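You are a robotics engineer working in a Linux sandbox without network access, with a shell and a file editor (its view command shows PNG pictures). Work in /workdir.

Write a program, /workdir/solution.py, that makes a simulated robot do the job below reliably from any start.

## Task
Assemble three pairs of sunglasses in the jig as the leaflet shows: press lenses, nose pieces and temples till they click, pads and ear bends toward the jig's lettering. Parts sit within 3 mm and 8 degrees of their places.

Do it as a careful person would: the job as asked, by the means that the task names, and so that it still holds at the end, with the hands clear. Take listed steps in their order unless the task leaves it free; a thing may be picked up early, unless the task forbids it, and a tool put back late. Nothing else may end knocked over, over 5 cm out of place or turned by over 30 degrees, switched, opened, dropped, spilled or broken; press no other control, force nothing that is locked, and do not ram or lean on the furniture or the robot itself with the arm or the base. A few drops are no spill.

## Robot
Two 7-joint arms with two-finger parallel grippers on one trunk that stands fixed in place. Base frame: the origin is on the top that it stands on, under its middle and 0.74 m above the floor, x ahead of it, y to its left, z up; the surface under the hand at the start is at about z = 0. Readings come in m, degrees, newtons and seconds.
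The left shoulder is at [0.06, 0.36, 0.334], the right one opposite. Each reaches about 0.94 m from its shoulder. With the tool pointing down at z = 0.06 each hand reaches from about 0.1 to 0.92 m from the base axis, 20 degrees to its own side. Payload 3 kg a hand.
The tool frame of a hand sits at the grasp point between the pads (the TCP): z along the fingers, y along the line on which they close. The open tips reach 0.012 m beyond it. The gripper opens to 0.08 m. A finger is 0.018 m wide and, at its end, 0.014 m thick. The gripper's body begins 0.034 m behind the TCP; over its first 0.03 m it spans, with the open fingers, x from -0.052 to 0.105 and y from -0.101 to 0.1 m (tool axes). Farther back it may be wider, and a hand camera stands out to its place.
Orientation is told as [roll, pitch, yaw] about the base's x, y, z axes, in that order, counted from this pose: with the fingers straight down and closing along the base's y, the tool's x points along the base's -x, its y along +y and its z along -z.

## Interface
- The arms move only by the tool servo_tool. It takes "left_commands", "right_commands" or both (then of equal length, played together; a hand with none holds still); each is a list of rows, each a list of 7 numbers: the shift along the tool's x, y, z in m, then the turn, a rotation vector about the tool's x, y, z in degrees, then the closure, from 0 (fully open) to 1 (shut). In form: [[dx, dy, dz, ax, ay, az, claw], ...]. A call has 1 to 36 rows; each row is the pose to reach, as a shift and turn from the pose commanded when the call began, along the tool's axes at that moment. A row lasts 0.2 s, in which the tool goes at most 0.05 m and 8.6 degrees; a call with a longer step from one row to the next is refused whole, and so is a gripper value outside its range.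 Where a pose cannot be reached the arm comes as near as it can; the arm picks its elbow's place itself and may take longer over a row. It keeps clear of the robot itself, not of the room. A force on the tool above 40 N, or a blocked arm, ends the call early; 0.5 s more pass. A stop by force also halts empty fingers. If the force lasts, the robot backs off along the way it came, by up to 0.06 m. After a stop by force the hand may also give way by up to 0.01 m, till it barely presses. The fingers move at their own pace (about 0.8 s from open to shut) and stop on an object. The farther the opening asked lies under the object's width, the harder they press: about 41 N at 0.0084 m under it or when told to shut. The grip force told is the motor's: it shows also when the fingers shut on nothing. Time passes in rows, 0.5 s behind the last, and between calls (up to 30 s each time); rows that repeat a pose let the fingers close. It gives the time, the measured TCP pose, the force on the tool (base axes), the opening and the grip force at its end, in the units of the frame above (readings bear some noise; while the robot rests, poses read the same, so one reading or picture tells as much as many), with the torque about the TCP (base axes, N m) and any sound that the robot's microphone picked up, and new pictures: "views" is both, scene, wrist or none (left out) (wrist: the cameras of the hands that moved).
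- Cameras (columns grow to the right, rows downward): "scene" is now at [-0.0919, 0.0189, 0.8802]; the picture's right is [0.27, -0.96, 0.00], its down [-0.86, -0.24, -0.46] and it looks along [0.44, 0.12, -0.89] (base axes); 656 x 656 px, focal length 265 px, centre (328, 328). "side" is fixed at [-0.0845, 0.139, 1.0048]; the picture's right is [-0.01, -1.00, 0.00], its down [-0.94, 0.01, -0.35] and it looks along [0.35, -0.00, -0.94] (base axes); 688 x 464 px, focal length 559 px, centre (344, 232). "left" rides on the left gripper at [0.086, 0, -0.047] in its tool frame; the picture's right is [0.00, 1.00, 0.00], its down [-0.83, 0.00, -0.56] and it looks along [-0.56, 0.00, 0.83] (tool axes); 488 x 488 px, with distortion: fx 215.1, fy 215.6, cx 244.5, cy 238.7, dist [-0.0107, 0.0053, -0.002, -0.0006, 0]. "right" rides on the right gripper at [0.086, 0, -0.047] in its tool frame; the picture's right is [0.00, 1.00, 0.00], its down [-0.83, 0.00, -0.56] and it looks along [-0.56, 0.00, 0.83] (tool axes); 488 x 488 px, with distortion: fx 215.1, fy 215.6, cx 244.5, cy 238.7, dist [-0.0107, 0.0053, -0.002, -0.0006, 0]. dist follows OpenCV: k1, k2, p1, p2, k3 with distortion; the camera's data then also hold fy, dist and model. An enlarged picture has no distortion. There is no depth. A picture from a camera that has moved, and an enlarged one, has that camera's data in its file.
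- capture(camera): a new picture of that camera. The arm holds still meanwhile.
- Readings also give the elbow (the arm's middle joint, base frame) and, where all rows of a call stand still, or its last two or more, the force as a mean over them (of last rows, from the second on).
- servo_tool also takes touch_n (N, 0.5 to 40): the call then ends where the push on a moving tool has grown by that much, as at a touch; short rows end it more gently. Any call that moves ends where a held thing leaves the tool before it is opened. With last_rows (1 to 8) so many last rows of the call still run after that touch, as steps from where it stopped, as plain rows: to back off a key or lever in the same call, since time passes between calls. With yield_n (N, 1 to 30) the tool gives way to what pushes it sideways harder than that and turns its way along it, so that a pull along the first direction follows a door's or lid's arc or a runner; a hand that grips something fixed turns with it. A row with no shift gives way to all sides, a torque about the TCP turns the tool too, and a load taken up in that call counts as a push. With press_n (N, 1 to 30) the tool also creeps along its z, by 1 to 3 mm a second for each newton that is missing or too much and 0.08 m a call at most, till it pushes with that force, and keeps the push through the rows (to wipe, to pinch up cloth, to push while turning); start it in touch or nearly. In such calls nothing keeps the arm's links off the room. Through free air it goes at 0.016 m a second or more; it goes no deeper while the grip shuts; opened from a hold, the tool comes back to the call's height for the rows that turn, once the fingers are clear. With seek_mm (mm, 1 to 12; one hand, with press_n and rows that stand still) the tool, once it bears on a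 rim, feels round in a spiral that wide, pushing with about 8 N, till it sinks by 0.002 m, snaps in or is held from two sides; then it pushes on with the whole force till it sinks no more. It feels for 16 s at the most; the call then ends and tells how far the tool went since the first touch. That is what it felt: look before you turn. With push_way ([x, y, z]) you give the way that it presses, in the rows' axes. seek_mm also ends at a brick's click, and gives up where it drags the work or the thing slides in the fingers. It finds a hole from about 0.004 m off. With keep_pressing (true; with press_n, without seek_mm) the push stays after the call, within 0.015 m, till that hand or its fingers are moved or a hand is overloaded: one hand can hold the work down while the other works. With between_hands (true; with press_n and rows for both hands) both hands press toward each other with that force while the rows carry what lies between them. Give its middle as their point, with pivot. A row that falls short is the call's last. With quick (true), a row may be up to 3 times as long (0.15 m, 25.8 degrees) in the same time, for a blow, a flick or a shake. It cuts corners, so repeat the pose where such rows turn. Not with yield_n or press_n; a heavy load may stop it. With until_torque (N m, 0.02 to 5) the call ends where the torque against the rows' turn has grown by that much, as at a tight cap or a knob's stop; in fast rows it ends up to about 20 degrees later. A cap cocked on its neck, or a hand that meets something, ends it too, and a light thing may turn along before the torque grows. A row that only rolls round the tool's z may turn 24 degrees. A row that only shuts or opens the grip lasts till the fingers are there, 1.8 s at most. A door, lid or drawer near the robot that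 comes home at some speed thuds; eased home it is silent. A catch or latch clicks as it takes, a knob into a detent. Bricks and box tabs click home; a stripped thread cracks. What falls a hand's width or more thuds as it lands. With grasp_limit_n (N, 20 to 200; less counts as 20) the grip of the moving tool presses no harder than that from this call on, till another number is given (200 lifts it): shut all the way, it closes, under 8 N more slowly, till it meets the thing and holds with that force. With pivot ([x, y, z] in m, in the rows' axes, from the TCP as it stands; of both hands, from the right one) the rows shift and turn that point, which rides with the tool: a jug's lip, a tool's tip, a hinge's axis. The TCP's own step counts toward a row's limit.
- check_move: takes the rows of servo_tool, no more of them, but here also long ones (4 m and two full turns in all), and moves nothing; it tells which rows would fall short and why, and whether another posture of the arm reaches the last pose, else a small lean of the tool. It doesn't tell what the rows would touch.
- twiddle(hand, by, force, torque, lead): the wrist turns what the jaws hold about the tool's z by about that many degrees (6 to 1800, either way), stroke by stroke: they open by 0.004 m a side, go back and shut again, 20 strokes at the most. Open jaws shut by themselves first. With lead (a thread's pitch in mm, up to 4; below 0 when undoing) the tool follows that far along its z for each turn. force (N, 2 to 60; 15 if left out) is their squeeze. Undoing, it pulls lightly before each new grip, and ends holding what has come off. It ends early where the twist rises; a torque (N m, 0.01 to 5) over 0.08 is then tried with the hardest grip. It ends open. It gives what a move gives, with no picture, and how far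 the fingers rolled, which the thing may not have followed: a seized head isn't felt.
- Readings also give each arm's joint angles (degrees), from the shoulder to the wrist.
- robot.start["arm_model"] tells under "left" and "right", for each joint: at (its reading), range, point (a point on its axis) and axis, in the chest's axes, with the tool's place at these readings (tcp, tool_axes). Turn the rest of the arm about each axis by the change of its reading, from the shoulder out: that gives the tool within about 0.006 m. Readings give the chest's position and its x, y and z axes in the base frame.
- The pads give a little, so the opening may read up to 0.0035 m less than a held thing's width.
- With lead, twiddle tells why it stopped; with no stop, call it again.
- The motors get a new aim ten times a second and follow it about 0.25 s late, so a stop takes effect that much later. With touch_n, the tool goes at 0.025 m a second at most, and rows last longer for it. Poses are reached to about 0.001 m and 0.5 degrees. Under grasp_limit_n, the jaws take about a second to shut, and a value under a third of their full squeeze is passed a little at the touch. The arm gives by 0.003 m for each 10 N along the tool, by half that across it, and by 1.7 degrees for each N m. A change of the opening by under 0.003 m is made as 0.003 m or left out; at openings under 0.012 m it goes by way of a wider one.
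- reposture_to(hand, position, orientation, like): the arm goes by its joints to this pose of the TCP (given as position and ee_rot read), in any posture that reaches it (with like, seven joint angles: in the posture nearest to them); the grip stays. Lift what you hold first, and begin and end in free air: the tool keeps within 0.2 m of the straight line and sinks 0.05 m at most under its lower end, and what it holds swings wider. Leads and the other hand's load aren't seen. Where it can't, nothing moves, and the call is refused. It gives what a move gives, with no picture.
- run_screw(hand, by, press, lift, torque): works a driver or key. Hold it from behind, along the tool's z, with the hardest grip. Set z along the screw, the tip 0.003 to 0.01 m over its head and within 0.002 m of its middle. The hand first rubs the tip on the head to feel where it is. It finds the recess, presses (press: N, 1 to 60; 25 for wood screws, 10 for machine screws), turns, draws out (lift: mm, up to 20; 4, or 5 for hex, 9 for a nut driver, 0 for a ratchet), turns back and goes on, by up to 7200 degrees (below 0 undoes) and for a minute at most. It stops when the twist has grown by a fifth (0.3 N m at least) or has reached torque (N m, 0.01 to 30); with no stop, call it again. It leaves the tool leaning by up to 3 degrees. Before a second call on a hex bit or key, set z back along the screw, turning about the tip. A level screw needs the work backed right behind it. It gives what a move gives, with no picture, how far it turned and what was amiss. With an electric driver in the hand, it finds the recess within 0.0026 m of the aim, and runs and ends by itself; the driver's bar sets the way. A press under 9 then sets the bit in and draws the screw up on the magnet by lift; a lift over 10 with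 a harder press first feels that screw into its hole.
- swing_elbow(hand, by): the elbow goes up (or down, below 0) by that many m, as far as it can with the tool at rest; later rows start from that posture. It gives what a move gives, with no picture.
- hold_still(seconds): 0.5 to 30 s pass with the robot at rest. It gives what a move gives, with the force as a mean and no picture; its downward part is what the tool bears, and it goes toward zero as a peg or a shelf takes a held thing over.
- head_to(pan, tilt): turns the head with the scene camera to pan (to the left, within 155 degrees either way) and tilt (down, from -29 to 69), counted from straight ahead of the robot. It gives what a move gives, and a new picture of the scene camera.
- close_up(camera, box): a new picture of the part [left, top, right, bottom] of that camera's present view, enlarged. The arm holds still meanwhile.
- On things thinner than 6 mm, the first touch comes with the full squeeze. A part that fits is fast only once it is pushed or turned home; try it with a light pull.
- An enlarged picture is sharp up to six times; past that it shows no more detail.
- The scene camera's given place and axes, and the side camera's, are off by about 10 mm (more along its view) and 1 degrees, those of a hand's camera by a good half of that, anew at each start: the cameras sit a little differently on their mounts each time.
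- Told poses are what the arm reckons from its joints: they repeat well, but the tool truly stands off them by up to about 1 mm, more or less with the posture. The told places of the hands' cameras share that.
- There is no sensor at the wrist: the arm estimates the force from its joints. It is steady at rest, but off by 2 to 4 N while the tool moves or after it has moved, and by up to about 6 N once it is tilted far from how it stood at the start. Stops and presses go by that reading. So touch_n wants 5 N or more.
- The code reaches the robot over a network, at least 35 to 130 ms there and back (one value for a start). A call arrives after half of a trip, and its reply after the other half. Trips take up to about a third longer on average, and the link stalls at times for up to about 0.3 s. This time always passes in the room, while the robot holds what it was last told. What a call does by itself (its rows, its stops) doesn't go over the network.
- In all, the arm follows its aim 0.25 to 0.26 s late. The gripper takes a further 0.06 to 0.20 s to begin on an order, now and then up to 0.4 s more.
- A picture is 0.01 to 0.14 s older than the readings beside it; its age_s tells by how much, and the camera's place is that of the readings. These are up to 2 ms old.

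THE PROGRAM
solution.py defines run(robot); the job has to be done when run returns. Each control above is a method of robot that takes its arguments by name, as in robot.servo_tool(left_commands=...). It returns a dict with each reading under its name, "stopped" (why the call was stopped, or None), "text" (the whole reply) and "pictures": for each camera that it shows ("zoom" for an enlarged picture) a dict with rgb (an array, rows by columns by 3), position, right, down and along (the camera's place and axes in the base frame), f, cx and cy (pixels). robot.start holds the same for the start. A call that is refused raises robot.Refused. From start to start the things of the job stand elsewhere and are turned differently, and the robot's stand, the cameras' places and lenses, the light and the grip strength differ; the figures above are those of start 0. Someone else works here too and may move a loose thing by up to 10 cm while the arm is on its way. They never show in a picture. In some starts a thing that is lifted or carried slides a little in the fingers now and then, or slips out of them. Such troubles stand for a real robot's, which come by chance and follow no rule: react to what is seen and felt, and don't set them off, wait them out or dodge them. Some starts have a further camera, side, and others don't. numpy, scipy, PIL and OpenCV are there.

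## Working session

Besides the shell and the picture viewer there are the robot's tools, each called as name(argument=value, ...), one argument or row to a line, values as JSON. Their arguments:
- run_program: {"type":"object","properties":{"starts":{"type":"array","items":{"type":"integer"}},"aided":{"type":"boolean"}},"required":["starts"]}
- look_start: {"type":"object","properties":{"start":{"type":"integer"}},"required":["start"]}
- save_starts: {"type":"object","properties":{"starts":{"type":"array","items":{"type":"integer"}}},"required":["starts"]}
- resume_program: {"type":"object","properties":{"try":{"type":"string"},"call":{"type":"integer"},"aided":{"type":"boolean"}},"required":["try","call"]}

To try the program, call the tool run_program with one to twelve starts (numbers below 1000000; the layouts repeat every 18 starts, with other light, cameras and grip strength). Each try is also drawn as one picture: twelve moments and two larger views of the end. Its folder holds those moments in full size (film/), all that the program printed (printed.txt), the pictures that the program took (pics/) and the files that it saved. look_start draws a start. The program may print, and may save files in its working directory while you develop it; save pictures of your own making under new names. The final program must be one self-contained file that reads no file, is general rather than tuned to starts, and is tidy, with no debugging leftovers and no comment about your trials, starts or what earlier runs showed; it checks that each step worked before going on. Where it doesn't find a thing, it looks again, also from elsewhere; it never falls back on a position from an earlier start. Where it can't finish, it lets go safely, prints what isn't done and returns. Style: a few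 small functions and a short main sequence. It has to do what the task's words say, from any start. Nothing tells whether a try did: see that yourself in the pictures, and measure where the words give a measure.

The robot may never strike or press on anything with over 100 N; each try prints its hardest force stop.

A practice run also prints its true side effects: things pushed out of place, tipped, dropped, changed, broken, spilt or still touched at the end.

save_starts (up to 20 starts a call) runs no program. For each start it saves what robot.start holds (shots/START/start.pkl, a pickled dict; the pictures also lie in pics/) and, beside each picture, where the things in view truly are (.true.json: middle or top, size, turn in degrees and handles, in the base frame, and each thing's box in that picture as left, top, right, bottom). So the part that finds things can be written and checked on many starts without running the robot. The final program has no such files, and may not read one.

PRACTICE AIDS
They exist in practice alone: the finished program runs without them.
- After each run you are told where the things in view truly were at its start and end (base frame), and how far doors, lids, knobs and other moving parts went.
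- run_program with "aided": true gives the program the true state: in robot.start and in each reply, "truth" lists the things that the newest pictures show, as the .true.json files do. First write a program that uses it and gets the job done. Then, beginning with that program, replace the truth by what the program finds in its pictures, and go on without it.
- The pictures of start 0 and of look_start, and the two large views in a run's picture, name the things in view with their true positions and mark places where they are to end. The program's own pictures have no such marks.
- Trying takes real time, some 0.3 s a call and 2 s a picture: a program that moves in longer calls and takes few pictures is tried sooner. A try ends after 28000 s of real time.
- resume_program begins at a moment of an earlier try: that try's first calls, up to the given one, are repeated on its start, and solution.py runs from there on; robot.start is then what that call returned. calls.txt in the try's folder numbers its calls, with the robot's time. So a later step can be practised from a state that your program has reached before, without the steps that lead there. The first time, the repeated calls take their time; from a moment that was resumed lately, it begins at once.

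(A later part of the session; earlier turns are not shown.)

```bash
cd /workdir && cat src/50_arm.py src/60_plan.py
```

```text
# ---------------------------------------------------------------- the arms

class Mishap(Exception):
    """A step did not go as meant."""


class Gone(Mishap):
    """A part is no longer where it was."""

    def __init__(self, part, how):
        super().__init__(f'a {part.kind.name} {how}')
        self.part = part


class Chain:
    """The kinematics of one arm."""

    def __init__(self, start, name):
        model = start['arm_model'][name]
        chest = frame(np.multiply(start['chest position'], 1000), np.transpose(start['chest axes']))
        self.points = apply(chest, np.multiply(model['point'], 1000))
        self.axes = unit(model['axis'] @ chest[:3, :3].T)
        self.tool = chest @ frame(np.multiply(model['tcp'], 1000), np.transpose(model['tool_axes']))
        self.rest = np.array(model['at'])
        self.low, self.high = np.transpose(model['range']) + [[4], [-4]]

    def forward(self, joints):
        """For rows of joint angles: the tool's poses, and points on and directions of the joints' axes."""
        turns = Rotation.from_rotvec((self.axes * (joints - self.rest)[:, :, None]).reshape(-1, 3), degrees=True)
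        axes, offset, points, ways = np.eye(3)[None].repeat(len(joints), 0), 0, [], []
        for point, axis, rotation in zip(self.points, self.axes, turns.as_matrix().reshape(-1, 7, 3, 3).swapaxes(0, 1)):
            points.append(axes @ point + offset)
            ways.append(axes @ axis)
            axes = axes @ rotation
            offset = points[-1] - axes @ point
        return frame(offset, axes) @ self.tool, np.stack(points, 1), np.stack(ways, 1)

    def solve(self, pose, joints, rounds=30):
        """Moves rows of joint angles toward a tool pose. Returns them, and which of them reach it."""
        for _ in range(rounds):
            tools, points, ways = self.forward(joints)
            angles = Rotation.from_matrix(pose[:3, :3] @ tools[:, :3, :3].swapaxes(1, 2)).as_rotvec()
            errors = np.c_[place(pose) - place(tools), 200 * angles]
            if np.abs(errors).max() < .5:
                break
            effects = np.concatenate([np.cross(ways, place(tools)[:, None] - points), 200 * ways], 2)
            weights = np.tile([1, 1, .3, 1, 1, 1, 1], (len(joints), 1))
            for _ in range(2):
                weighted = effects * weights[:, :, None]
                pulls = np.linalg.solve(weighted.swapaxes(1, 2) @ effects + 100 * np.eye(6), errors[:, :, None])
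                steps = np.degrees(weighted @ pulls)[:, :, 0]
                weights = np.where(np.where(steps < 0, joints <= self.low, joints >= self.high), .001, weights)
            joints = np.clip(joints + steps / np.maximum(1, np.abs(steps).max(1)[:, None] / 25), self.low, self.high)
        return joints, np.abs(errors).max(1) < 1

    def postures(self, pose):
        """Rows of joint angles that reach a tool pose."""
        sign, (x, y, _) = self.axes[0, 2], place(pose) - self.points[0]
        bends = [(0, 0, 40), (25, 0, 40), (-25, 0, 40), (0, 70, 15), (0, -70, 15)]
        bends += [(elbow, wrist, -15) for elbow in (-30, 0, 30) for wrist in (-140, 140)]
        seeds = np.array([(sign * np.degrees(np.arctan2(y, x)), 10, a, 130, b, c, 0) for a, b, c in bends])
        roll = inv(self.forward(seeds)[0]) @ pose
        seeds[:, 6] = (sign * np.degrees(np.arctan2(roll[:, 1, 0] - roll[:, 0, 1], roll[:, 0, 0] + roll[:, 1, 1]))
                       + 225) % 360 - 225
        joints, reached = self.solve(pose, seeds)
        return joints[reached]

    def strain(self, joints):
        """How awkward postures are: twisted, or near the joints' ends."""
        room = np.minimum(joints - self.low, self.high - joints)
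        return np.abs(joints[:, 4]) / 100 + np.abs(joints[:, 2]) / 60 + np.maximum(0, 1.5 - room / 8).sum(1)

    def bones(self, joints):
        """Points from the elbow to the wrist, for rows of joint angles."""
        tools, points, _ = self.forward(joints)
        return np.stack([points[:, 2], *np.linspace(points[:, 3], points[:, 4], 5), points[:, 6] - 107 * tools[:, :3, 2],
                         points[:, 6]], 1)


def hand_boxes(narrow, wide):
    """The room that the hand takes with its jaws between two openings, as low and high corners in the tool frame."""
    boxes = [(-24, -105, -100, 24, 105, -32), (-36, -50, -110, 36, 50, -42), (-48, -48, -200, 48, 48, -97),
             (-56, -19, -88, -28, 19, -40), (30, -21, -103, 113, 21, -42)]
    for half, inner, outer, back, tip in ((5.5, 0, 14.5, 0, 12), (8.8, 0, 15, -7, 9.5), (10, 8, 21, -16, -6),
                                          (10.5, 13, 27, -37, -16)):
        near, far = narrow / 2 + inner, wide / 2 + outer
        boxes += [(-half, near, back, half, far, tip), (-half, -far, back, half, -near, tip)]
    return np.reshape(boxes, (-1, 2, 3))


HAND = Shape(*[box(*corners.T.ravel()) for corners in hand_boxes(0, 80)]).cloud(15)
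BALL = 70 * unit(Shape(box(-1, 1, -1, 1, -1, 1)).cloud(.5))


def camera_pose(shot):
    axes = Rotation.from_matrix(np.transpose([shot['right'], shot['down'], shot['along']])).as_matrix()
    return frame(np.multiply(shot['position'], 1000), axes)


class Arm:
    """One arm with its gripper and camera."""

    def __init__(self, robot, name):
        self.robot, self.name, self.chain = robot, name, Chain(robot.start, name)
        self.lens = robot.start['pictures'][name]
        self.mount, self.grey, self.claw, self.snapped = np.eye(4), 160, 0, False
        self.held, self.grip, self.origin, self.failures = None, None, None, []
        self.read(robot.start)
        self.aim, self.camera = self.pose, inv(self.pose) @ camera_pose(self.lens)
        self.base = self.chain.points[0, :2]
        self.foot = Shape(solid(lathe(*self.base, [(90, 0), (90, 420)]))).cloud(15)
        self.parking = shift(350, self.base[1], 700) @ DOWN
        postures = self.chain.postures(self.parking)
        self.parked = postures[self.chain.strain(postures).argmin()]

    def read(self, reply):
        position, angles = np.multiply(reply[f'{self.name}_position'], 1000), reply[f'{self.name}_ee_rot']
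        self.pose, self.joints = frame(position) @ turn('xyz', *angles) @ DOWN, np.array(reply[f'{self.name}_joint angles'])
        self.width, self.push = reply[f'{self.name}_gripper_width'] * 1000, reply[f'{self.name}_contact_force'][2]
        self.snapped |= 'snap' in reply['text']
        if self.held:
            self.held.pose = self.pose @ inv(self.grip.pose)
            if self.width < self.grip.width - (6 if self.grip.rough else 2.5) or 'left the tool' in reply['text']:
                part, self.held, self.aim = self.held, None, self.pose
                raise Gone(part, 'slipped out of the fingers')
        return reply

    def body(self, joints):
        """Points on the arm and its hand in a posture."""
        bones, tool = self.chain.bones(joints[None])[0], self.chain.forward(joints[None])[0][0]
        bones = np.vstack([np.linspace(self.chain.points[0], bones[0], 5), bones])
        return np.vstack([self.foot, *bones[:, None] + BALL, apply(tool, HAND)])

    def play(self, poses, **options):
        """Leads the tool through poses, one a row."""
        rows = np.c_[twist(inv(self.aim) @ np.array(poses)) / ([1000] * 3 + [1] * 3), np.full(len(poses), self.claw)]
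        reply = self.read(self.robot.servo_tool(**{f'{self.name}_commands': rows.tolist()}, **options))
        strayed = reply['stopped'] or norm(place(poses[-1]) - place(self.pose)) > 1.5
        self.aim = self.pose if strayed else poses[-1]
        return reply

    def glide(self, goal, step=12, **options):
        """Moves the tool in a straight line."""
        way = twist(inv(self.aim) @ goal)
        count = int(np.clip(np.ceil(max(norm(way[:3]) / step, norm(way[3:]) / 4)), 1, 35))
        return self.play([*self.aim @ untwist(np.linspace(0, way, count + 1)[1:]), goal], **options)

    def lower(self, goal):
        """Moves over a pose, then gently down to it or to a touch on the way. Returns how far above it the tool ends."""
        self.glide(shift(z=self.aim[2, 3] - goal[2, 3]) @ goal)
        if self.aim[2, 3] - goal[2, 3] < 25 or not self.glide(shift(z=18) @ goal, 4, touch_n=8)['stopped']:
            self.glide(goal, 1.2, touch_n=6)
        return self.pose[2, 3] - goal[2, 3]

    def rise(self, height):
        """Lifts the tool straight up to a height."""
        for _ in range(2):
            if self.pose[2, 3] < height - 3:
                self.glide(shift(z=height - self.aim[2, 3]) @ self.aim, 8)

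    def jaws(self, opening, **options):
        claw = float(np.clip(1 - opening / 80, 0, 1))
        if claw != self.claw or options:
            self.claw = claw
            self.play([self.aim] * 2, **options)

    def press(self):
        """Pushes down harder and harder, then eases off. Tells whether something snapped."""
        way = (-self.aim[2, :3]).tolist()
        pushes = [(0, dict(press_n=force, push_way=way)) for force in (12, 18, 24, 30)] + [(1.2, {}), (1, {}), (4, {})]
        for depth, options in pushes:
            if self.snapped or self.play([shift(z=-depth) @ self.aim] * 4, **options)['stopped']:
                break
        if self.push > 8:
            self.glide(shift(z=(self.push - 4) / 3) @ self.aim, 1.5)
        return self.snapped

    def swing(self, joints, pose=None):
        """Goes by the joints to a posture, or leads the tool along the same way. Tells whether it got there."""
        pose = self.chain.forward(joints[None])[0][0] if pose is None else pose
        angles = Rotation.from_matrix((pose @ DOWN)[:3, :3]).as_euler('xyz', degrees=True)
        try:
            reply = self.read(self.robot.reposture_to(hand=self.name, position=(place(pose) / 1000).tolist(),
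                                                      orientation=angles.tolist(), like=joints.tolist()))
            self.aim = self.pose if reply['stopped'] else pose
        except self.robot.Refused:
            if np.abs(joints - self.joints)[[2, 4]].max() > 35:
                return False
            reply = self.play([*self.chain.forward(np.linspace(self.joints, joints, 31)[1:-1])[0], pose, pose])
        if reply['stopped']:
            self.failures.append(pose)
            raise Mishap(f'the {self.name} arm was stopped on its way')
        return norm(place(self.pose) - place(pose)) < 5

    def outline(self):
        """The hand as a (shape, pose) pair."""
        return Shape(*finger_solids(self.width), box(-21, 21, -102, 102, -100, -36)), self.pose

    def snap(self, point=None, radius=0, blockers=()):
        """An enlarged picture of what lies within a radius of a point, or of the whole view."""
        lens, size = self.lens, len(self.lens['rgb'])
        corner, side = np.zeros(2), size
        if point is not None:
            local = apply(inv(self.pose @ self.camera @ self.mount), point)[0]
            side = np.clip(2 * lens['f'] * radius * norm(local) / local[2] ** 2, size / 6, size)
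            corner = np.clip(local[:2] / local[2] * lens['f'] + (lens['cx'], lens['cy']) - side / 2, 0, size - side)
        shot = self.robot.close_up(camera=self.name, box=[int(v) for v in (*corner, *corner + side)])['pictures']['zoom']
        return Picture(shot['rgb'], camera_pose(shot) @ self.mount, shot['f'], np.array([shot['cx'], shot['cy']]) - .5,
                       self.grey, [self.outline(), *blockers])


# ---------------------------------------------------------------- planning

Stop = namedtuple('Stop', 'arm pose hover joints')
CORNERS = np.indices((2, 2, 2)).reshape(3, -1).T


def clearance(poses, boxes, obstacles, cap=15):
    """For each pose of some boxes, their distance from the table and from obstacle points, up to a cap."""
    room = np.full(len(poses), float(cap))
    for low, high in boxes:
        corners = apply(poses, low + CORNERS * (high - low)).reshape(len(poses), 8, 3)
        room = np.minimum(room, corners[:, :, 2].min(1))
        near = obstacles
        for axis in (2, 1, 0):
            near = near[(near[:, axis] > corners[..., axis].min() - cap) & (near[:, axis] < corners[..., axis].max() + cap)]
        if len(near):
            beyond = np.abs(apply(shift(*-(low + high) / 2) @ inv(poses), near)) - (high - low) / 2
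            room = np.minimum(room, (norm(np.maximum(beyond, 0), axis=2) + np.minimum(beyond.max(2), 0)).min(1))
    return room


class Room:
    """The free room round one arm, among obstacle points."""

    def __init__(self, arm, obstacles):
        self.arm, self.points = arm, obstacles
        self.tall = KDTree(obstacles[(obstacles[:, 2] > 35) & (norm(obstacles[:, :2] - arm.base, axis=1) > 95)])

    def around_arm(self, joints):
        """For each row of joint angles, the distance of the elbow, forearm and wrist from everything."""
        bones = self.arm.chain.bones(joints)
        return np.minimum(bones[:, :, 2] - 40, self.tall.query(bones, distance_upper_bound=80)[0]).min(1) - 58

    def around_hand(self, poses, cap=15):
        """For each tool pose, the distance of the hand as it is now, with its load, from everything."""
        arm = self.arm
        room = clearance(poses, hand_boxes(arm.width, arm.width), self.points, cap)
        if arm.held:
            room = np.minimum(room, clearance(poses @ inv(arm.grip.pose), arm.held.kind.box, self.points, cap))
        return room

    def along(self, path):
        """For each row of joint angles, the distances of the hand with its load and of the arm from everything."""
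        pieces = np.array_split(self.arm.chain.forward(path)[0], len(path) // 10 + 1)
        return np.c_[np.concatenate([self.around_hand(poses) for poses in pieces]), self.around_arm(path)]

    def posture(self, pose, hover, joints_before):
        """The cheapest (cost, Stop) that lets the arm go straight between a hover pose and a pose."""
        chain = self.arm.chain
        high = chain.postures(hover) if norm(place(pose) - chain.points[0]) < 1000 else []
        if not len(high):
            return None
        low, usable = chain.solve(pose, high)
        room = self.around_arm(np.vstack([high, low])).reshape(2, -1).min(0)
        usable &= (np.abs(high - low).max(1) < 40) & (room > 0) & (np.abs(low[:, 2]) < 45)
        costs = (chain.strain(high) + chain.strain(low)) / 2 + np.abs(high - joints_before).max(1) / 300
        costs = np.where(usable, costs + np.maximum(0, 1 - room / 20), np.inf)
        return (costs.min(), Stop(self.arm, pose, hover, high[costs.argmin()])) if usable.any() else None

    def approach(self, pose, hand, joints_before, load=None, load_pose=None):
        """The cheapest (cost, Stop) for coming straight down to a pose with the boxes of a hand and of its load."""
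        points = self.points[norm(self.points[:, :2] - place(pose)[:2], axis=1) < 240]
        snugness = clearance(pose[None], hand, points, 4)[0]
        if snugness < .2:
            return None
        line = frame(np.outer(np.arange(8, 210, 8), UP))
        way = room = clearance(line @ pose, hand, points)
        if load is not None:
            way = np.minimum(way, clearance(line @ load_pose, load, points[points[:, 2] > max(35, place(pose)[2] - 20)]))
            room = np.minimum(room, clearance(line @ load_pose, load, points))
        room = np.where(np.minimum.accumulate(way) > .2, room, 0)[4:]
        heights = np.nonzero(room > np.clip(room.max() - 1, 5, 12))[0] + 4
        offer = self.posture(pose, line[heights[0]] @ pose, joints_before) if len(heights) else None
        return offer and (offer[0] + heights[0] / 15 + max(0, 2 - snugness) / 2, offer[1])


def cheapest(options, price, enough=4):
    """Prices (estimate, option) pairs, the most hopeful first. Returns the best (cost, result), or None."""
    offers = []
    for estimate, option in sorted(options, key=first):
        if len(offers) >= enough or estimate >= min(map(first, offers), default=np.inf):
            break
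        if offer := price(*option):
            offers.append((estimate + offer[0], offer[1]))
    return min(offers, key=first, default=None)


def reach_estimate(arm, poses):
    """A rough cost of tool poses, from their lean, their distances from the shoulders and the failures near them."""
    own, other = (norm(place(poses)[..., :2] - arm.base * (1, side), axis=-1) for side in (1, -1))
    failures = sum((norm(place(poses - old), axis=-1) < 30) & (norm((poses - old)[..., :3, :3], axis=(-2, -1)) < .4)
                   for old in arm.failures)
    awkward = np.maximum(0, 330 - own) / 50 + np.maximum(0, own - 680) / 80 + np.maximum(0, 300 - other) / 100
    lean = angle(-poses[..., :3, 2], UP)
    return np.where(lean < 57, lean / 25 + awkward + 3 * failures, np.inf)


def waypoints(route, step):
    """The postures along a route after its first, at most a step apart in each joint but the last."""
    counts = np.ceil(np.abs(np.diff(route, axis=0) * ([1] * 6 + [.6])).max(1) / step + 1e-9).astype(int)
    return np.vstack([np.linspace(a, b, count + 1)[1:] for a, b, count in zip(route, route[1:], counts)])


def stepping_stones(arm, goal):
    """Yields postures to go by on the way to a goal, the plainest first."""
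    def lifted(joints, height):
        pose = arm.chain.forward(joints[None])[0][0]
        return arm.chain.solve(shift(z=max(0, height - pose[2, 3])) @ pose, joints[None], 8)[0][0]

    for height in (100, 160, 230, 320, 420):
        yield from (lifted(joints, height) for joints in (arm.joints, goal, (arm.joints + goal) / 2))
    for _ in range(300):
        blend = rng.dirichlet((.5, .5, .2)) @ (arm.joints, goal, arm.parked) + rng.normal(size=7) * rng.uniform(3, 25)
        yield lifted(np.clip(blend, arm.chain.low, arm.chain.high), rng.uniform(50, 400))


def find_route(room, goal, plain=True):
    """A list of postures that leads clear of everything from the arm's present one to a goal, or None."""
    def clear(a, b):
        return all((room.along(waypoints([a, b], step)) > need).all() for step in (8, 1.5))

    start = room.arm.joints
    need = np.minimum(room.along(np.array([start, goal])).min(0) - 3, 10)
    if plain and clear(start, goal):
        return [start, goal]
    trees = [[start]], [[goal]]
    for stone in islice(stepping_stones(room.arm, goal), 0 if plain else 15, None):
        nearest = [sorted(tree, key=lambda path: norm(path[-1] - stone) + 40 * len(path))[:3] for tree in trees]
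        links = [next((path + [stone] for path in paths if clear(path[-1], stone)), None) for paths in nearest]
        if all(links):
            return links[0] + links[1][-2::-1]
        for tree, link in zip(trees, links):
            tree += [link] if link else []
    return None


def travel(stop, room):
    """Takes the arm to the stop's hover pose by a way that is clear of the obstacles."""
    for plain in (True, False, False):
        route = find_route(room, stop.joints, plain)
        if route and all(stop.arm.swing(joints) for joints in waypoints(route, 45)[:-1]):
            if stop.arm.swing(stop.joints, stop.hover):
                return
    stop.arm.failures.append(stop.pose)
    raise Mishap(f'the {stop.arm.name} arm found no way')
```

```bash
cd /workdir && cat src/70_cell.py
```

```text
# ---------------------------------------------------------------- looking about

POLE = Shape(solid(lathe(-20, 0, [(75, 0), (75, 900)]))).cloud(15)
SPOTS = [(x, y, 14) for y in range(-375, 376, 150) for x in (-200, -50, 100)]
SPOTS += [(250, y, 14) for y in (375, 225, -225, -375)] + [(x, 510, 14) for x in (-200, -50, 100, 250)]
SPOTS += [(-330, y, 14) for y in range(-375, 511, 150)]


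class Cell:
    """The two arms, and what is known of the things before them. One arm works while the other is parked."""

    def __init__(self, robot):
        self.arms = [Arm(robot, name) for name in ('left', 'right')]
        self.arm, self.jig, self.leaflet, self.fixtures = None, None, None, np.zeros((0, 3))
        self.parts = []

    def room(self, arm, passed=None):
        """The room that an arm has, once the other one has made way if it can."""
        clouds, other = [part.cloud() for part in self.parts if part not in (passed, arm.held)], self.other(arm)
        body = other.body(other.parked if other is self.arm and not other.held else other.joints)
        return Room(arm, np.vstack([self.fixtures, POLE, *clouds, arm.foot, body]))

    def other(self, arm):
        return self.arms[arm is self.arms[0]]

    def blockers(self, passed=None):
        """The tall things that may hide something, as (shape, pose) pairs."""
        temples = [(part.kind.shape, part.pose) for part in self.parts
                   if part.stands() and part not in (passed, self.arm.held)]
        return [(LEAFLET, self.jig @ self.leaflet), (HOLDERS, self.jig), *temples]

    def park(self, arm):
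        travel(Stop(arm, arm.parking, arm.parking, arm.parked), self.room(arm))

    def go(self, stop):
        if self.arm and stop.arm is not self.arm:
            self.park(self.arm)
        self.arm = stop.arm
        travel(stop, self.room(stop.arm))

    def switch_cost(self, arm):
        return 0 if arm is self.arm else 1.5

    def viewpoint(self, point, radius, distance, slant=0, heading=None, unlike=(), arms=None, turning=150):
        """A stop from which a camera sees a ball: at about a slant and a heading, and unlike some pictures."""
        options, room = [], cache(self.room)
        for arm, yaw, pitch, aside in product(arms or self.arms, yaws(45), (-15, 0, 17, 34), (0, -17, -34)):
            attitude = yaw @ turn('y', pitch) @ DOWN
            camera = attitude @ arm.camera @ arm.mount
            sight = (camera @ turn('x', -aside))[:3, 2]
            pose = frame(point - distance * sight - place(camera)) @ attitude
            if abs(aside) + np.degrees(np.arctan(radius / distance)) < 47:
                cost = sum(8 * np.exp(-(angle(sight, point - place(other.camera)) / 25) ** 2) for other in unlike)
                cost += abs(angle(-sight, UP) - slant) / 20 + norm(twist(inv(arm.pose) @ pose)[3:]) / turning
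                cost += 0 if heading is None else angle(sight * (1, 1, 0), heading) / 30 - 4 * sight[2]
                options.append((cost + reach_estimate(arm, pose) + self.switch_cost(arm), (arm, pose)))

        def price(arm, pose):
            return room(arm).around_hand(pose[None], 30)[0] > 25 and room(arm).posture(pose, pose, arm.joints)

        if offer := cheapest(options, price):
            return offer[1]
        raise Mishap('no camera can be brought to a place')

    def look(self, point, radius, distance, passed=None, **wishes):
        """Brings a camera to a ball and takes a picture of it. A view that cannot be reached gives way to another."""
        try:
            self.go(self.viewpoint(point, radius, distance, **wishes))
        except Mishap:
            self.go(self.viewpoint(point, radius, distance, **wishes))
        return self.arm.snap(point, radius, self.blockers(passed))

    def glance(self, point, radius, line):
        """A picture of a ball along a level line, taken by the idle arm while the working one stays."""
        arm = self.other(self.arm)
        heading = line * np.sign(line[:2] @ (point[:2] - arm.base))
        try:
            travel(self.viewpoint(point, radius, 340, 50, heading, arms=[arm]), self.room(arm))
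            return arm.snap(point, radius, [*self.blockers(), self.arm.outline()])
        finally:
            self.park(arm)

    def set_jig(self, pose):
        self.jig = pose
        cloud = np.vstack([STATION.cloud(3), HOLDERS.cloud(3), SURROUNDINGS.cloud(15), apply(self.leaflet, LEAFLET.cloud(6))])
        self.fixtures = apply(pose, cloud[cloud[:, 2] > 1])

    def find_station(self):
        """Finds the jig with its trays, and the leaflet behind it, in views from high up."""
        pictures, found = [], []
        for y in (100, -100, 300, -300):
            point = np.array([430, y, 10])
            self.go(self.viewpoint(point, 500, 550))
            pictures.append(self.arm.snap())
            for pose in matches(STATION, (0, 9), yaws(4), pictures[-1], point, 350, 4)[:3]:
                pose = fit(STATION, pose, pictures[-1:], (6, 6, 6, 1, 1, 2, 6), 2)
                found.append((support(STATION, pose, pictures[-1], 2), pose))
            mark, pose = max(found, key=first)
            if mark > .45 and y < 0:
                break
        if mark < .3:
            raise Mishap('the jig was not found')
        sheets = [fit(SHEET, pose @ shift(160, y), pictures, (10, 20, 1, .3, .3, 3, 0), 2.5, np.eye(4)) for y in (-40, 0, 40)]
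        sheet = max(sheets, key=lambda sheet: sum(support(SHEET, sheet, picture, 2.5) for picture in pictures))
        self.leaflet = level(inv(pose) @ sheet, 0)
        self.set_jig(level(pose, 0))
        self.parts = [Part(TEMPLE['cream'], self.jig @ slot, 0) for slot in RACK]

    def calibrate(self, arm):
        """Finds how a hand's camera truly sits, from views of the jig and of the fingers."""
        pictures, views, greys = [], [], []
        while len(views) < 6 and len(pictures) < 9:
            pictures.append(self.look(place(self.jig), 175, 290, slant=30, unlike=pictures, arms=[arm]))
            pose = fit(JIG, self.jig, pictures[-1:], (8, 8, 8, 1, 1, 1, 4), .8)
            pose = polish(JIG, pose, pictures[-1:], (10, 10, 10, 3, 3, 3, 0), .55)
            if support(JIG, pose, pictures[-1], .55) > .5:
                views.append((pictures[-1].camera, pose))
                greys.append(np.median(skin_colours(NESTS, pose, pictures[-1]), 0))
        if len(views) < 4:
            raise Mishap(f'the {arm.name} camera does not show the jig')
        mount, _ = solve_mount(self.jig, views, [])
        arm.jaws(30)
        picture, fingers = arm.snap(place(arm.pose), 30), Shape(*finger_solids(30))
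        picture.camera, picture.blockers = inv(arm.pose) @ picture.camera, []
        pose = fit(fingers, picture.camera @ inv(picture.camera @ mount), [picture], (1, 1, 1, 1, 1, 1, 0), .2)
        pose = polish(fingers, pose, [picture], (5, 5, 5, 2, 2, 2, 0), .15)
        arm.mount, jig = solve_mount(self.jig, views, [(picture.camera, pose)])
        arm.grey = np.median(greys, 0)
        arm.jaws(80)
        self.set_jig(jig)

    def read_rack(self):
        """Tells which temples stand in the rack."""
        middle, pictures = apply(self.jig, HOLDERS.middle + (0, 10, 60))[0], []
        for _ in range(2):
            pictures.append(self.look(middle, 150, 320, slant=45, unlike=pictures))
            pictures[-1].blockers = pictures[-1].blockers[:3]
        self.parts = [part for part in self.parts if part.seat or not part.stands()]
        for slot in RACK:
            pose = fit(TEMPLE['cream'].shape, self.jig @ slot, pictures, (.4, .4, .3, .7, .7, .7, 0), .6, np.eye(4))
            part = max((Part(kind, pose, merit(kind, pose, pictures)) for kind in TEMPLE.values()), key=lambda part: part.merit)
            if part.merit > part.kind.sure:
                self.parts.append(part)

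    def is_known(self, found, passed=None):
        return any(part.kind is found.kind and part is not passed and norm(part.middle() - found.middle()) < 10
                   for part in self.parts)

    def buries(self, part):
        """Tells whether a part would stick in the jig or in a tray."""
        points = apply(inv(self.jig), part.cloud()[::4]) + 2.5 * UP
        return STATION.hides(points, points.mean(0) + 3000 * UP).mean() > .1

    def inspect(self, part):
        """Measures a lying part from two sides. Tells whether it was there."""
        kind, middle, pictures = part.kind, part.middle(), []
        for _ in range(2):
            pictures.append(self.look(middle, kind.shape.radius + 22, 170 + kind.shape.radius, part,
                                      slant=15, unlike=pictures, turning=40 if pictures else 150))
        found = sightings(kind, pictures, middle, 20, 1, [part.pose])
        found = [new for new in found if new.merit > kind.sure and not self.is_known(new, part) and not self.buries(new)]
        if found:
            part.pose, part.merit = found[0].pose, found[0].merit
        return bool(found)

    def missing(self):
        return [kind for kind in KINDS if sum(part.kind is kind for part in self.parts) < kind.count]

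    def scan(self, spot):
        """Looks for the missing parts round a spot, and more closely at those that are unclear or tilted."""
        picture = self.look(spot, 165, 380)
        for kind in self.missing():
            doubted = []
            for part in sightings(kind, [picture], spot, 80, kind.count):
                fresh = all(norm(part.middle() - middle) > 15 for middle in doubted) and not self.is_known(part)
                if fresh and part.merit > .6 * kind.sure and kind in self.missing():
                    doubted.append(part.middle())
                    if part.merit > 1.4 * kind.sure and abs(part.pose[2, 2]) > .95 or self.inspect(part):
                        self.parts.append(part)

    def search(self, near=None):
        """Looks over the table, from near a point on, until all parts are known."""
        if set(self.missing()) & set(TEMPLE.values()):
            self.read_rack()
        spots = apply(self.jig, SPOTS)
        for spot in spots if near is None else spots[np.argsort(norm(spots - near, axis=1))]:
            if self.missing() and spot[0] > 0:
                with suppress(Mishap):
                    self.scan(spot)

    def prepare(self):
        for arm in self.arms:
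            arm.rise(450)
        for arm in self.arms:
            self.park(arm)
        self.find_station()
        for arm in sorted(self.arms, key=self.switch_cost):
            self.calibrate(arm)
        self.search()
```

```bash
cd /workdir && cat src/80_job.py; cat dev/hooks.py
```

```text
# ---------------------------------------------------------------- taking and placing

Plan = namedtuple('Plan', 'twin grip goal source target')
ABOVE = shift(z=5)


def approach_with(room, pose, kind, grip, joints_before):
    return room.approach(pose, hand_boxes(grip.width, grip.opening), joints_before, kind.box, pose @ inv(grip.pose))


def leaning(kind, pose, grip, lean):
    """A pose tipped about the line on which the jaws close, with its lowest point as high as before."""
    tipped = pose @ grip.pose @ turn('y', lean) @ inv(grip.pose)
    return shift(z=apply(pose, kind.cloud)[:, 2].min() - apply(tipped, kind.cloud)[:, 2].min()) @ tipped


def plan_move(cell, part, goals, costs=0, leans=(0,), rough=False):
    """The best way to carry a part to one of some goal poses, perhaps leaning a little, or None."""
    kind, room = part.kind, cache(lambda arm: cell.room(arm, part))
    turns = np.array([turn('y', lean) for lean in leans])[:, None]

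    def estimates(arm, grip):
        return np.abs(leans)[:, None] / 8 + costs + reach_estimate(arm, goals @ grip.pose @ turns)

    def price_target(source, twin, grip, lean, choice):
        goal = leaning(kind, goals[choice], grip, leans[lean])
        offer = approach_with(room(source.arm), ABOVE @ goal @ grip.pose, kind, grip, source.joints)
        return offer and (offer[0], Plan(twin, grip, goal, source, offer[1]))

    def price(arm, twin, grip):
        offer = approach_with(room(arm), part.pose @ twin @ grip.pose, kind, grip, arm.joints)
        if not offer or clearance(grip.pose[None], hand_boxes(0, 0)[:5], kind.cloud)[0] < 0:
            return None
        table = estimates(arm, grip)
        ends = sorted(((estimate, (offer[1], twin, grip, *index)) for index, estimate in np.ndenumerate(table)), key=first)
        best = cheapest(ends[:40], price_target, 2)
        return best and (offer[0] + best[0] - table.min(), best[1])

    choices = [*product(kind.twins, kind.grips), *product([np.eye(4)], part.rough_grips() if rough else [])]
    best = cheapest([(grip.cost + cell.switch_cost(arm) + reach_estimate(arm, part.pose @ twin @ grip.pose)
                      + estimates(arm, grip).min(), (arm, twin, grip)) for arm, (twin, grip) in product(cell.arms, choices)],
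                    price, 6)


def take(cell, part, plan):
    """Grips a part and lifts it."""
    arm, kind, grip = plan.source.arm, part.kind, plan.grip
    cell.go(plan.source)
    arm.jaws(grip.opening)
    picture = arm.snap(part.middle(), kind.shape.radius + 15, cell.blockers(part))
    pose = fit(kind.shape, part.pose, [picture], (1, 1, .5, .5, .5, 1.5, 0), max(kind.grain, .35))
    if merit(kind, pose, [picture]) < .5 * kind.sure or norm(apply(pose, kind.shape.middle) - part.middle()) > 3.5:
        raise Gone(part, 'is no longer where it was')
    goal = pose @ plan.twin @ grip.pose
    if arm.lower(goal) < kind.slack:
        arm.jaws(0, grasp_limit_n=kind.force)
    if not -(12 if grip.rough else 2.5) < arm.width - grip.width < 2.5:
        arm.failures.append(goal)
        let_go(arm, grip.opening, plan.source)
        raise Mishap(f'the fingers missed a {kind.name}')
    x, _, z = place(inv(goal) @ arm.pose)
    arm.held, arm.grip = part, grip._replace(pose=grip.pose @ shift(x, 0, z), width=arm.width)
    arm.origin = plan.source._replace(pose=arm.pose), pose @ plan.twin
    arm.rise(plan.source.hover[2, 3])


def let_go(arm, opening, stop):
    arm.held = None
    arm.jaws(opening)
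    arm.rise(stop.hover[2, 3])


def jig_error(cell, picture):
    """How far off the jig seems in a picture, as a motion in the base frame. It is nothing where the jig is unclear."""
    seen = fit(JIG, cell.jig, [picture], (1.2, 1.2, .5, .15, .15, .3, 0), .55)
    return seen @ inv(cell.jig) if support(JIG, seen, picture, .55) > .3 else np.eye(4)


def measure_hold(arm, others=()):
    """Finds how the held part lies in the fingers."""
    part, kind = arm.held, arm.held.kind
    pictures = [arm.snap(part.middle(), kind.shape.radius + 8), *others]
    poses = [fit(kind.shape, part.pose, pictures, spread, kind.grain / 1.5, arm.grip.pose)
             for spread in ((1, .5, .5, .4, 1.5, 1, 0), (3, .5, 3, 1.5, 8, 2, 0))]
    marks = [merit(kind, pose, pictures) for pose in poses]
    part.pose = poses[int(marks[1] > 1.15 * marks[0])]
    arm.grip = arm.grip._replace(pose=inv(part.pose) @ arm.pose)


def line_up(cell, goal):
    """Measures the jig and the held part from above a goal, a temple also from the side. Returns the goal as found."""
    arm, part, others = cell.arm, cell.arm.held, []
    error = jig_error(cell, arm.snap(place(goal), 115, [*cell.blockers(), (part.kind.shape, part.pose)]))
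    if part.stands():
        others.append(cell.glance(place(part.pose), 115, arm.pose[:3, 1]))
        others[0].camera = error @ inv(jig_error(cell, others[0])) @ others[0].camera
    if not arm.grip.rough:
        measure_hold(arm, others)
    return error @ goal


def set_on(cell, stop, goal, gap):
    """Lowers the held part from a stop until it touches within a gap above a goal. Returns the stop that served."""
    arm, kind = cell.arm, cell.arm.held.kind
    cell.go(stop)
    for _ in range(3):
        pose = line_up(cell, goal) @ arm.grip.pose
        if np.abs(twist(inv(stop.pose) @ ABOVE @ pose)).max() > 8:
            if not (offer := approach_with(cell.room(arm), ABOVE @ pose, kind, arm.grip, arm.joints)):
                break
            cell.go(stop := offer[1])
            continue
        try:
            if arm.lower(shift(z=-2) @ pose) < gap + 2:
                return stop
        except Gone as gone:
            if gone.part.pose[2, 3] - goal[2, 3] < gap and not gone.part.stands():
                return stop
            raise
        arm.rise(stop.hover[2, 3])
    arm.failures.append(stop.pose)
    raise Mishap(f'a {kind.name} does not go down')


def put_down(cell, stop, goal):
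    let_go(cell.arm, cell.arm.grip.opening, set_on(cell, stop, goal, 8))


def free_places(cell, part):
    """Poses in which to leave a part for a while, on the table or a temple in the rack, and their costs."""
    kind, points = part.kind, np.vstack([cell.room(arm, part).points for arm in cell.arms])
    low, tall = KDTree(points[points[:, 2] < 200, :2]), KDTree(points[(points[:, 2] > 40) & (points[:, 2] < 200), :2])

    def costs(goals):
        middles = apply(goals, kind.shape.middle)[:, 0]
        reach = np.sort([reach_estimate(arm, frame(middles) @ DOWN) for arm in cell.arms], 0)
        return (norm(middles - part.middle(), axis=1) / 300 + np.maximum(0, 140 - tall.query(middles[:, :2])[0]) / 25
                + (1, .5) @ reach + angle(goals[:, :3, 2], UP) / 15)

    places = [place(other.pose) for other in cell.parts]
    chosen = [slot for slot in cell.jig @ RACK if kind in TEMPLE.values() and norm(places - place(slot), axis=1).min() > 15]
    spots = cell.jig @ [shift(x, y) @ yaw for x, y, yaw in product(range(-205, 240, 40), range(-380, 500, 40), yaws(45))]
    for rest in kind.rests:
        lying = rest @ shift(*-kind.shape.middle)
        goals = spots @ shift(z=-apply(lying, kind.cloud)[:, 2].min()) @ lying
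        goals = goals[low.query(apply(goals, kind.cloud[::15])[..., :2], distance_upper_bound=30)[0].min(1) > 28]
        chosen += list(goals[np.argsort(costs(goals))[:64]])
    return np.array(chosen), costs(np.array(chosen))


def set_aside(cell, part):
    """Moves a part to a free place from where it is easy to take, and turns it upright as far as one grip can."""
    plan = plan_move(cell, part, *free_places(cell, part), (0,) if part.stands() else (0, -14, 14, -27, 27), True)
    if not plan:
        raise Mishap(f'a {part.kind.name} cannot be gripped where it lies')
    take(cell, part, plan)
    put_down(cell, plan.target, plan.goal)


def put_back(cell):
    """Returns the held part to where it was taken from."""
    arm, (stop, pose) = cell.arm, cell.arm.origin
    with suppress(Mishap):
        put_down(cell, stop._replace(pose=ABOVE @ stop.pose), pose)
    if arm.held:
        cell.go(stop)
        arm.lower(stop.pose)
        let_go(arm, arm.grip.opening, stop)


def press_home(cell, part, spot):
    """Presses on a part with the shut fingertips, above a spot. Tells whether it clicked."""
    options, room = [], cache(lambda arm: cell.room(arm, part))
    top, present = spot + UP * part.kind.cloud[:, 2].max(), level(cell.arm.aim @ DOWN, 0)
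    for arm, yaw, tilt in product(cell.arms, yaws(30), (0, -15, 15, -30, 30)):
        tips = frame(top) @ frame(axes=(present @ yaw)[:3, :3]) @ turn('y', tilt) @ DOWN @ shift(5.5 * np.sign(tilt), 0, -12)
        cost = abs(tilt) / 8 + norm(twist(inv(arm.pose) @ tips)[3:]) / 100 + cell.switch_cost(arm)
        options.append((cost + reach_estimate(arm, tips), (arm, ABOVE @ tips)))
    offer = cheapest(options, lambda arm, pose: room(arm).approach(pose, hand_boxes(0, 0), arm.joints))
    if not offer:
        raise Mishap(f'a {part.kind.name} cannot be pressed where it lies')
    stop, arm = offer[1], offer[1].arm
    cell.go(stop)
    arm.jaws(0)
    arm.snapped = False
    if arm.lower(shift(z=-7) @ stop.pose) > 7 or not arm.press():
        arm.failures.append(stop.pose)
    arm.rise(stop.hover[2, 3])
    return arm.snapped


# ---------------------------------------------------------------- the job

def seat_pose(cell, seat):
    return cell.jig @ shift(*seat.place)


def loose(cell, kind=None):
    return [part for part in cell.parts if kind in (part.kind, None) and not part.seat]


def in_the_way(cell, part, goal, margin=5):
    """The loose parts that lie on a part, or within a margin of where it is to go. A front would wall small ones in."""
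    here, there = KDTree(part.cloud()[:, :2]), KDTree(apply(goal, part.kind.cloud)[:, :2])

    def hinders(other):
        points = other.cloud()
        gaps, nearest = here.query(points[:, :2])
        covers = (gaps < 1.5).any() and np.median((points[:, 2] - part.cloud()[nearest, 2])[gaps < 1.5]) > 0
        walled = part.kind in FRONT.values() and other.kind not in FRONT.values()
        return there.query(points[:, :2])[0].min() < margin + 15 * walled or covers and not part.stands()

    return [other for other in loose(cell) if other is not part and not other.stands() and hinders(other)]


def misfit(part, goal):
    """How far any point of a part is from where it would be at a pose."""
    return min(norm(apply(part.pose @ twin, part.kind.cloud) - apply(goal, part.kind.cloud), axis=1).max()
               for twin in part.kind.twins)


def measure(cell, part):
    if not part.stands() and not cell.inspect(part):
        raise Gone(part, 'is no longer where it was')


def make_fast(cell, part, seat):
    """Checks a front in its nest, or presses another part until it clicks. One that will not may be upside down."""
    goal, clicks = seat_pose(cell, seat), part.kind not in FRONT.values()
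    if not (clicks and press_home(cell, part, place(goal))):
        measure(cell, part)
        if misfit(part, goal) > 3.5:
            raise Mishap(f'a {part.kind.name} does not lie on its seat')
        if clicks and not press_home(cell, part, place(goal)):
            part.pose = part.pose @ part.kind.flips[-1]
            raise Mishap(f'a {part.kind.name} did not click')
    part.pose, part.seat = goal, seat


def insert(cell, part, seat, plan):
    """Carries a part to its seat and makes it fast."""
    arm = plan.source.arm
    take(cell, part, plan)
    arm.snapped = False
    stop = set_on(cell, plan.target, plan.goal, part.kind.gap)
    if part.stands() and not arm.press():
        arm.rise(stop.hover[2, 3])
        raise Mishap(f'a {part.kind.name} did not click')
    let_go(arm, arm.grip.opening, stop)
    if arm.snapped and part.kind not in FRONT.values():
        part.pose, part.seat = plan.goal, seat
    else:
        make_fast(cell, part, seat)


def work_on(cell, seat):
    """Fills a seat, or does what has to be done before it can be filled."""
    if not loose(cell, seat.kind):
        return cell.search()
    goal = seat_pose(cell, seat)
    part = min(loose(cell, seat.kind),
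               key=lambda part: (misfit(part, goal) > 10, part.tries // 2, len(in_the_way(cell, part, goal))))
    part.tries += 1
    hindrances = in_the_way(cell, part, goal)
    if not hindrances:
        measure(cell, part)
        if misfit(part, goal) < 3.5 and part.tries % 2:
            return make_fast(cell, part, seat)
        if plan := plan_move(cell, part, goal[None]):
            return insert(cell, part, seat, plan)
        hindrances = in_the_way(cell, part, goal, 30) + in_the_way(cell, part, part.pose, 15) * (part.tries > 1)
    if hindrances:
        part = min(hindrances, key=lambda other: other.tries)
        part.tries += 1
        measure(cell, part)
    set_aside(cell, part)


def recover(cell, mishap):
    """Frees the hand after a mishap, and looks for a part that has gone."""
    cell.arm.rise(cell.arm.pose[2, 3] + 20)
    if cell.arm.held:
        put_back(cell)
    if isinstance(mishap, Gone):
        cell.parts.remove(mishap.part)
        cell.search(mishap.part.middle())


def open_seats(cell, seats):
    return [seat for seat in seats if seat not in [part.seat for part in cell.parts]]


def do_step(cell, seats):
    """Fills the seats of one of the leaflet's steps, those first that nothing is in the way of."""
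    tries = Counter()

    def trouble(seat):
        goal = seat_pose(cell, seat)
        return tries[seat] // 3 + min([len(in_the_way(cell, part, goal)) for part in loose(cell, seat.kind)], default=9)

    while open_seats(cell, seats):
        seat = min(open_seats(cell, seats), key=trouble)
        tries[seat] += 1
        if tries[seat] > 12:
            raise Mishap(f'gave up on a {seat.kind.name}')
        try:
            work_on(cell, seat)
        except Mishap as mishap:
            print(f'Trying again: {mishap}.')
            with suppress(Gone):
                recover(cell, mishap)


def run(robot):
    cell = Cell(robot)
    try:
        cell.prepare()
        for seats in STEPS:
            do_step(cell, seats)
    except Mishap as mishap:
        print(f'Stopped: {mishap}.')
    undone = [f'{seat.kind.name} of the {seat.colour} pair' for seats in STEPS for seat in open_seats(cell, seats)]
    print('Not done: ' + ', '.join(undone) if undone else 'All three pairs are assembled.')
    with suppress(Mishap):
        cell.park(cell.arm)


# ================================================================ DEV HOOKS
import os, pickle, time, traceback, sys
np.set_printoptions(suppress=True, linewidth=200, precision=1)
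_G = dict(n=0, t=0, pic=0, truth=None, quiet=0, cell=None)
def say(*a):
    with open('log.txt', 'a') as f: f.write('%4d %5.0f %4.0f ' % (_G['n'], _G['t'], time.process_time()) + ' '.join(str(x) for x in a) + '\n')
def _show(T): return '%s%s' % (place(T).round(1), Rotation.from_matrix(T[:3, :3]).as_euler('xyz', degrees=True).round(1))
def _rel(T):
    c = _G['cell']; return _show(T if c is None or c.jig is None else inv(c.jig) @ T)
class _Proxy:
    def __init__(s, r): s.r, s.start, s.Refused = r, r.start, r.Refused
    def __getattr__(s, name):
        def call(**kw):
            try: r = getattr(s.r, name)(**kw)
            except s.r.Refused as e:
                _G['n'] += 1; say('   REFUSED', name, str(e)[:200], {k: np.round(v, 3) for k, v in kw.items() if k in ('position', 'like')}); raise
            _G['n'] += 1; _G['t'] = r.get('t', _G['t'])
            if r.get('truth') is not None: _G['truth'] = r['truth']
            if name != 'close_up':
                h = kw.get('hand') or ('left' if 'left_commands' in kw else 'right')
                extra = [l for l in r['text'].split('\n') if l and not l.startswith(('left_', 'right_', 't:', 'chest', 'head', 'truth', 'left joints', 'right joints', 'stopped in', 'stops so'))]
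                say('   .', name[:5], h[0], {k: v for k, v in kw.items() if k.endswith('_n') or k.endswith('_mm')} or '', np.array(r[h + '_position']) * 1e3, np.array(r[h + '_ee_rot']).round().astype(int),
                    'F', np.array(r[h + '_contact_force']).round().astype(int), 'w%.1f' % (r[h + '_gripper_width'] * 1e3), 'q%s' % np.array(r[h + '_joint angles']).round().astype(int) if name[0] == 'r' else '',
                    ' | '.join(extra)[:200], ('STOP ' + r['stopped'][-110:]) if r['stopped'] else '')
            return r
        return call
def _wrap(owner, name, after=None, before=None):
    f = getattr(owner, name) if owner else globals()[name]
    def g(*a, **k):
        if before: before(*a, **k)
        r = f(*a, **k)
        if after: after(r, *a, **k)
        return r
    setattr(owner, name, g) if owner else globals().__setitem__(name, g)
def _snapped(P, arm, *a, **k):
    _G['pic'] += 1; P.id = _G['pic']; os.makedirs('p', exist_ok=True)
    pickle.dump(dict(png=cv2.imencode('.jpg', P.image[:, :, ::-1], [1, 96])[1], camera=P.camera, focal=P.focal, centre=P.centre, grey=P.grey, tool=arm.pose, hand=arm.name,
                     blockers=[(s.triangles, T) for s, T in P.blockers], truth=_G['truth']), open('p/%d.pkl' % P.id, 'wb'))
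    say('   pic', P.id, arm.name[0])
def _name(shape):
    return next((k.name for k in KINDS if k.shape is shape), 'JIG' if shape is JIG else 'STATION' if shape is STATION else 'SHEET' if shape is SHEET else 'fingers')
def _fitted(T, shape, guess, pictures, *a, **k):
    with open('fits.pkl', 'ab') as f: pickle.dump((_name(shape), [p.id for p in pictures], guess, T, a), f)
    if not _G['quiet']: say('  fit', _name(shape), [p.id for p in pictures], _rel(T), 'd', twist(inv(guess) @ T), 'sup %.2f' % support(shape, T, pictures[0], .45))
def _true(part):
    key = part.kind.name.replace(' front', ' sunglass').replace(' temple', ' click')
    T = [t for t in _G['truth'] or [] if key in t['name']]
    if not T: return ''
    t = min(T, key=lambda t: norm(np.array(t['centre']) * 1e3 - part.middle()))
    return 'TRUE d%s tilt %s' % (part.middle() - np.array(t['centre']) * 1e3, t['tilt'])
def _hush(*a, **k): _G['quiet'] += 1
def _sighted(found, kind, pictures, *a, **k):
    _G['quiet'] -= 1
    with open('sight.pkl', 'ab') as f: pickle.dump((kind.name, [p.id for p in pictures], [(p.merit, p.pose) for p in found]), f)
    if found and (found[0].merit > .1 or len(pictures) > 1):
        say('  sight', kind.name, [p.id for p in pictures], ' '.join('%.2f' % p.merit for p in found), _rel(found[0].pose), _true(found[0]))
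def _planned(plan, cell, part, *a, **k):
    say(' plan', part.kind.name, plan and '%s cost %.1f open %d pick %s put %s' % (plan.source.arm.name, plan.grip.cost, plan.grip.opening, _rel(plan.source.pose @ DOWN), _rel(plan.target.pose @ DOWN)))
def _state(cell, seat):
    say('WORK', seat.kind.name, seat.colour, seat.place)
    os.makedirs('s', exist_ok=True)
    pickle.dump(dict(jig=cell.jig, leaflet=cell.leaflet, arm=cell.arm and cell.arm.name, arms=[(a.mount, a.grey, a.claw, a.aim, a.joints) for a in cell.arms], pic=_G['pic'], n=_G['n'],
                     parts=[(p.kind.name, p.pose, p.merit, p.seat and (p.seat.colour, p.seat.place), p.tries) for p in cell.parts]), open('s/%d.pkl' % _G['n'], 'wb'))
_wrap(Arm, 'snap', _snapped); _wrap(None, 'fit', _fitted); _wrap(None, 'sightings', _sighted, _hush); _wrap(None, 'plan_move', _planned); _wrap(None, 'work_on', None, _state)
_wrap(Cell, '__init__', lambda r, c, *a: _G.update(cell=c))
_wrap(Cell, 'calibrate', lambda r, c, arm: say('CALIB', arm.name, twist(arm.mount).round(2).tolist(), _show(c.jig), arm.grey))
_wrap(Cell, 'read_rack', lambda r, c: say('RACK', [(p.kind.name[:3], round(float(p.merit), 2)) for p in c.parts]))
_wrap(Cell, 'search', lambda r, c, *a: say('SEARCHED missing', [k.name for k in c.missing()]))
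_wrap(None, 'measure_hold', lambda r, arm, *a: say(' HOLD', arm.held.kind.name, twist(inv(_G['g0']) @ arm.grip.pose)), lambda arm, *a: _G.update(g0=arm.grip.pose))
_wrap(Arm, 'lower', lambda r, arm, goal: arm.held and say(' GAP', arm.held.kind.name, '%.1f' % (r - 2)))
_wrap(None, 'press_home', lambda r, c, part, *a: say(' PRESSED', part.kind.name, r))
_wrap(None, 'insert', lambda r, c, part, *a: say('DONE', part.kind.name, _rel(part.pose)))
_wrap(None, 'set_aside', None, lambda c, part: say(' ASIDE', part.kind.name))
def print(*a): say('PRINT', *a); a[0].startswith('Trying') or sys.stdout.write(' '.join(map(str, a))[:90] + '\n')
_run = run
def run(robot):
    proxy = _Proxy(robot)
    if os.path.exists('/workdir/tmp/resume.txt'):
        folder, n = open('/workdir/tmp/resume.txt').read().split()
        S = pickle.load(open(f'/workdir/runs/{folder}/s/{n}.pkl', 'rb')); first = pickle.load(open(f'/workdir/runs/{folder}/start.pkl', 'rb'))
        _G.update(n=S['n'], pic=S['pic']); proxy.start = first
        def prepare(c):
            c.leaflet = S['leaflet']; c.set_jig(S['jig']); c.arm = next((a for a in c.arms if a.name == S['arm']), None)
            for a, (a.mount, a.grey, a.claw, a.aim, _) in zip(c.arms, S['arms']): a.read(robot.start)
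            for name, pose, m, seat, tries in S['parts']:
                p = Part(next(k for k in KINDS if k.name == name), pose, m); p.tries = tries; c.parts.append(p)
                p.seat = seat and next(s for step in STEPS for s in step if s.kind is p.kind and (s.colour, s.place[1]) == (seat[0], seat[1][1]))
        Cell.prepare = prepare
    else:
        pickle.dump(dict(robot.start), open('start.pkl', 'wb'))
    try: _run(proxy)
    except Exception:
        say(traceback.format_exc()); sys.stdout.write(traceback.format_exc()[-600:])
    say('END')
```

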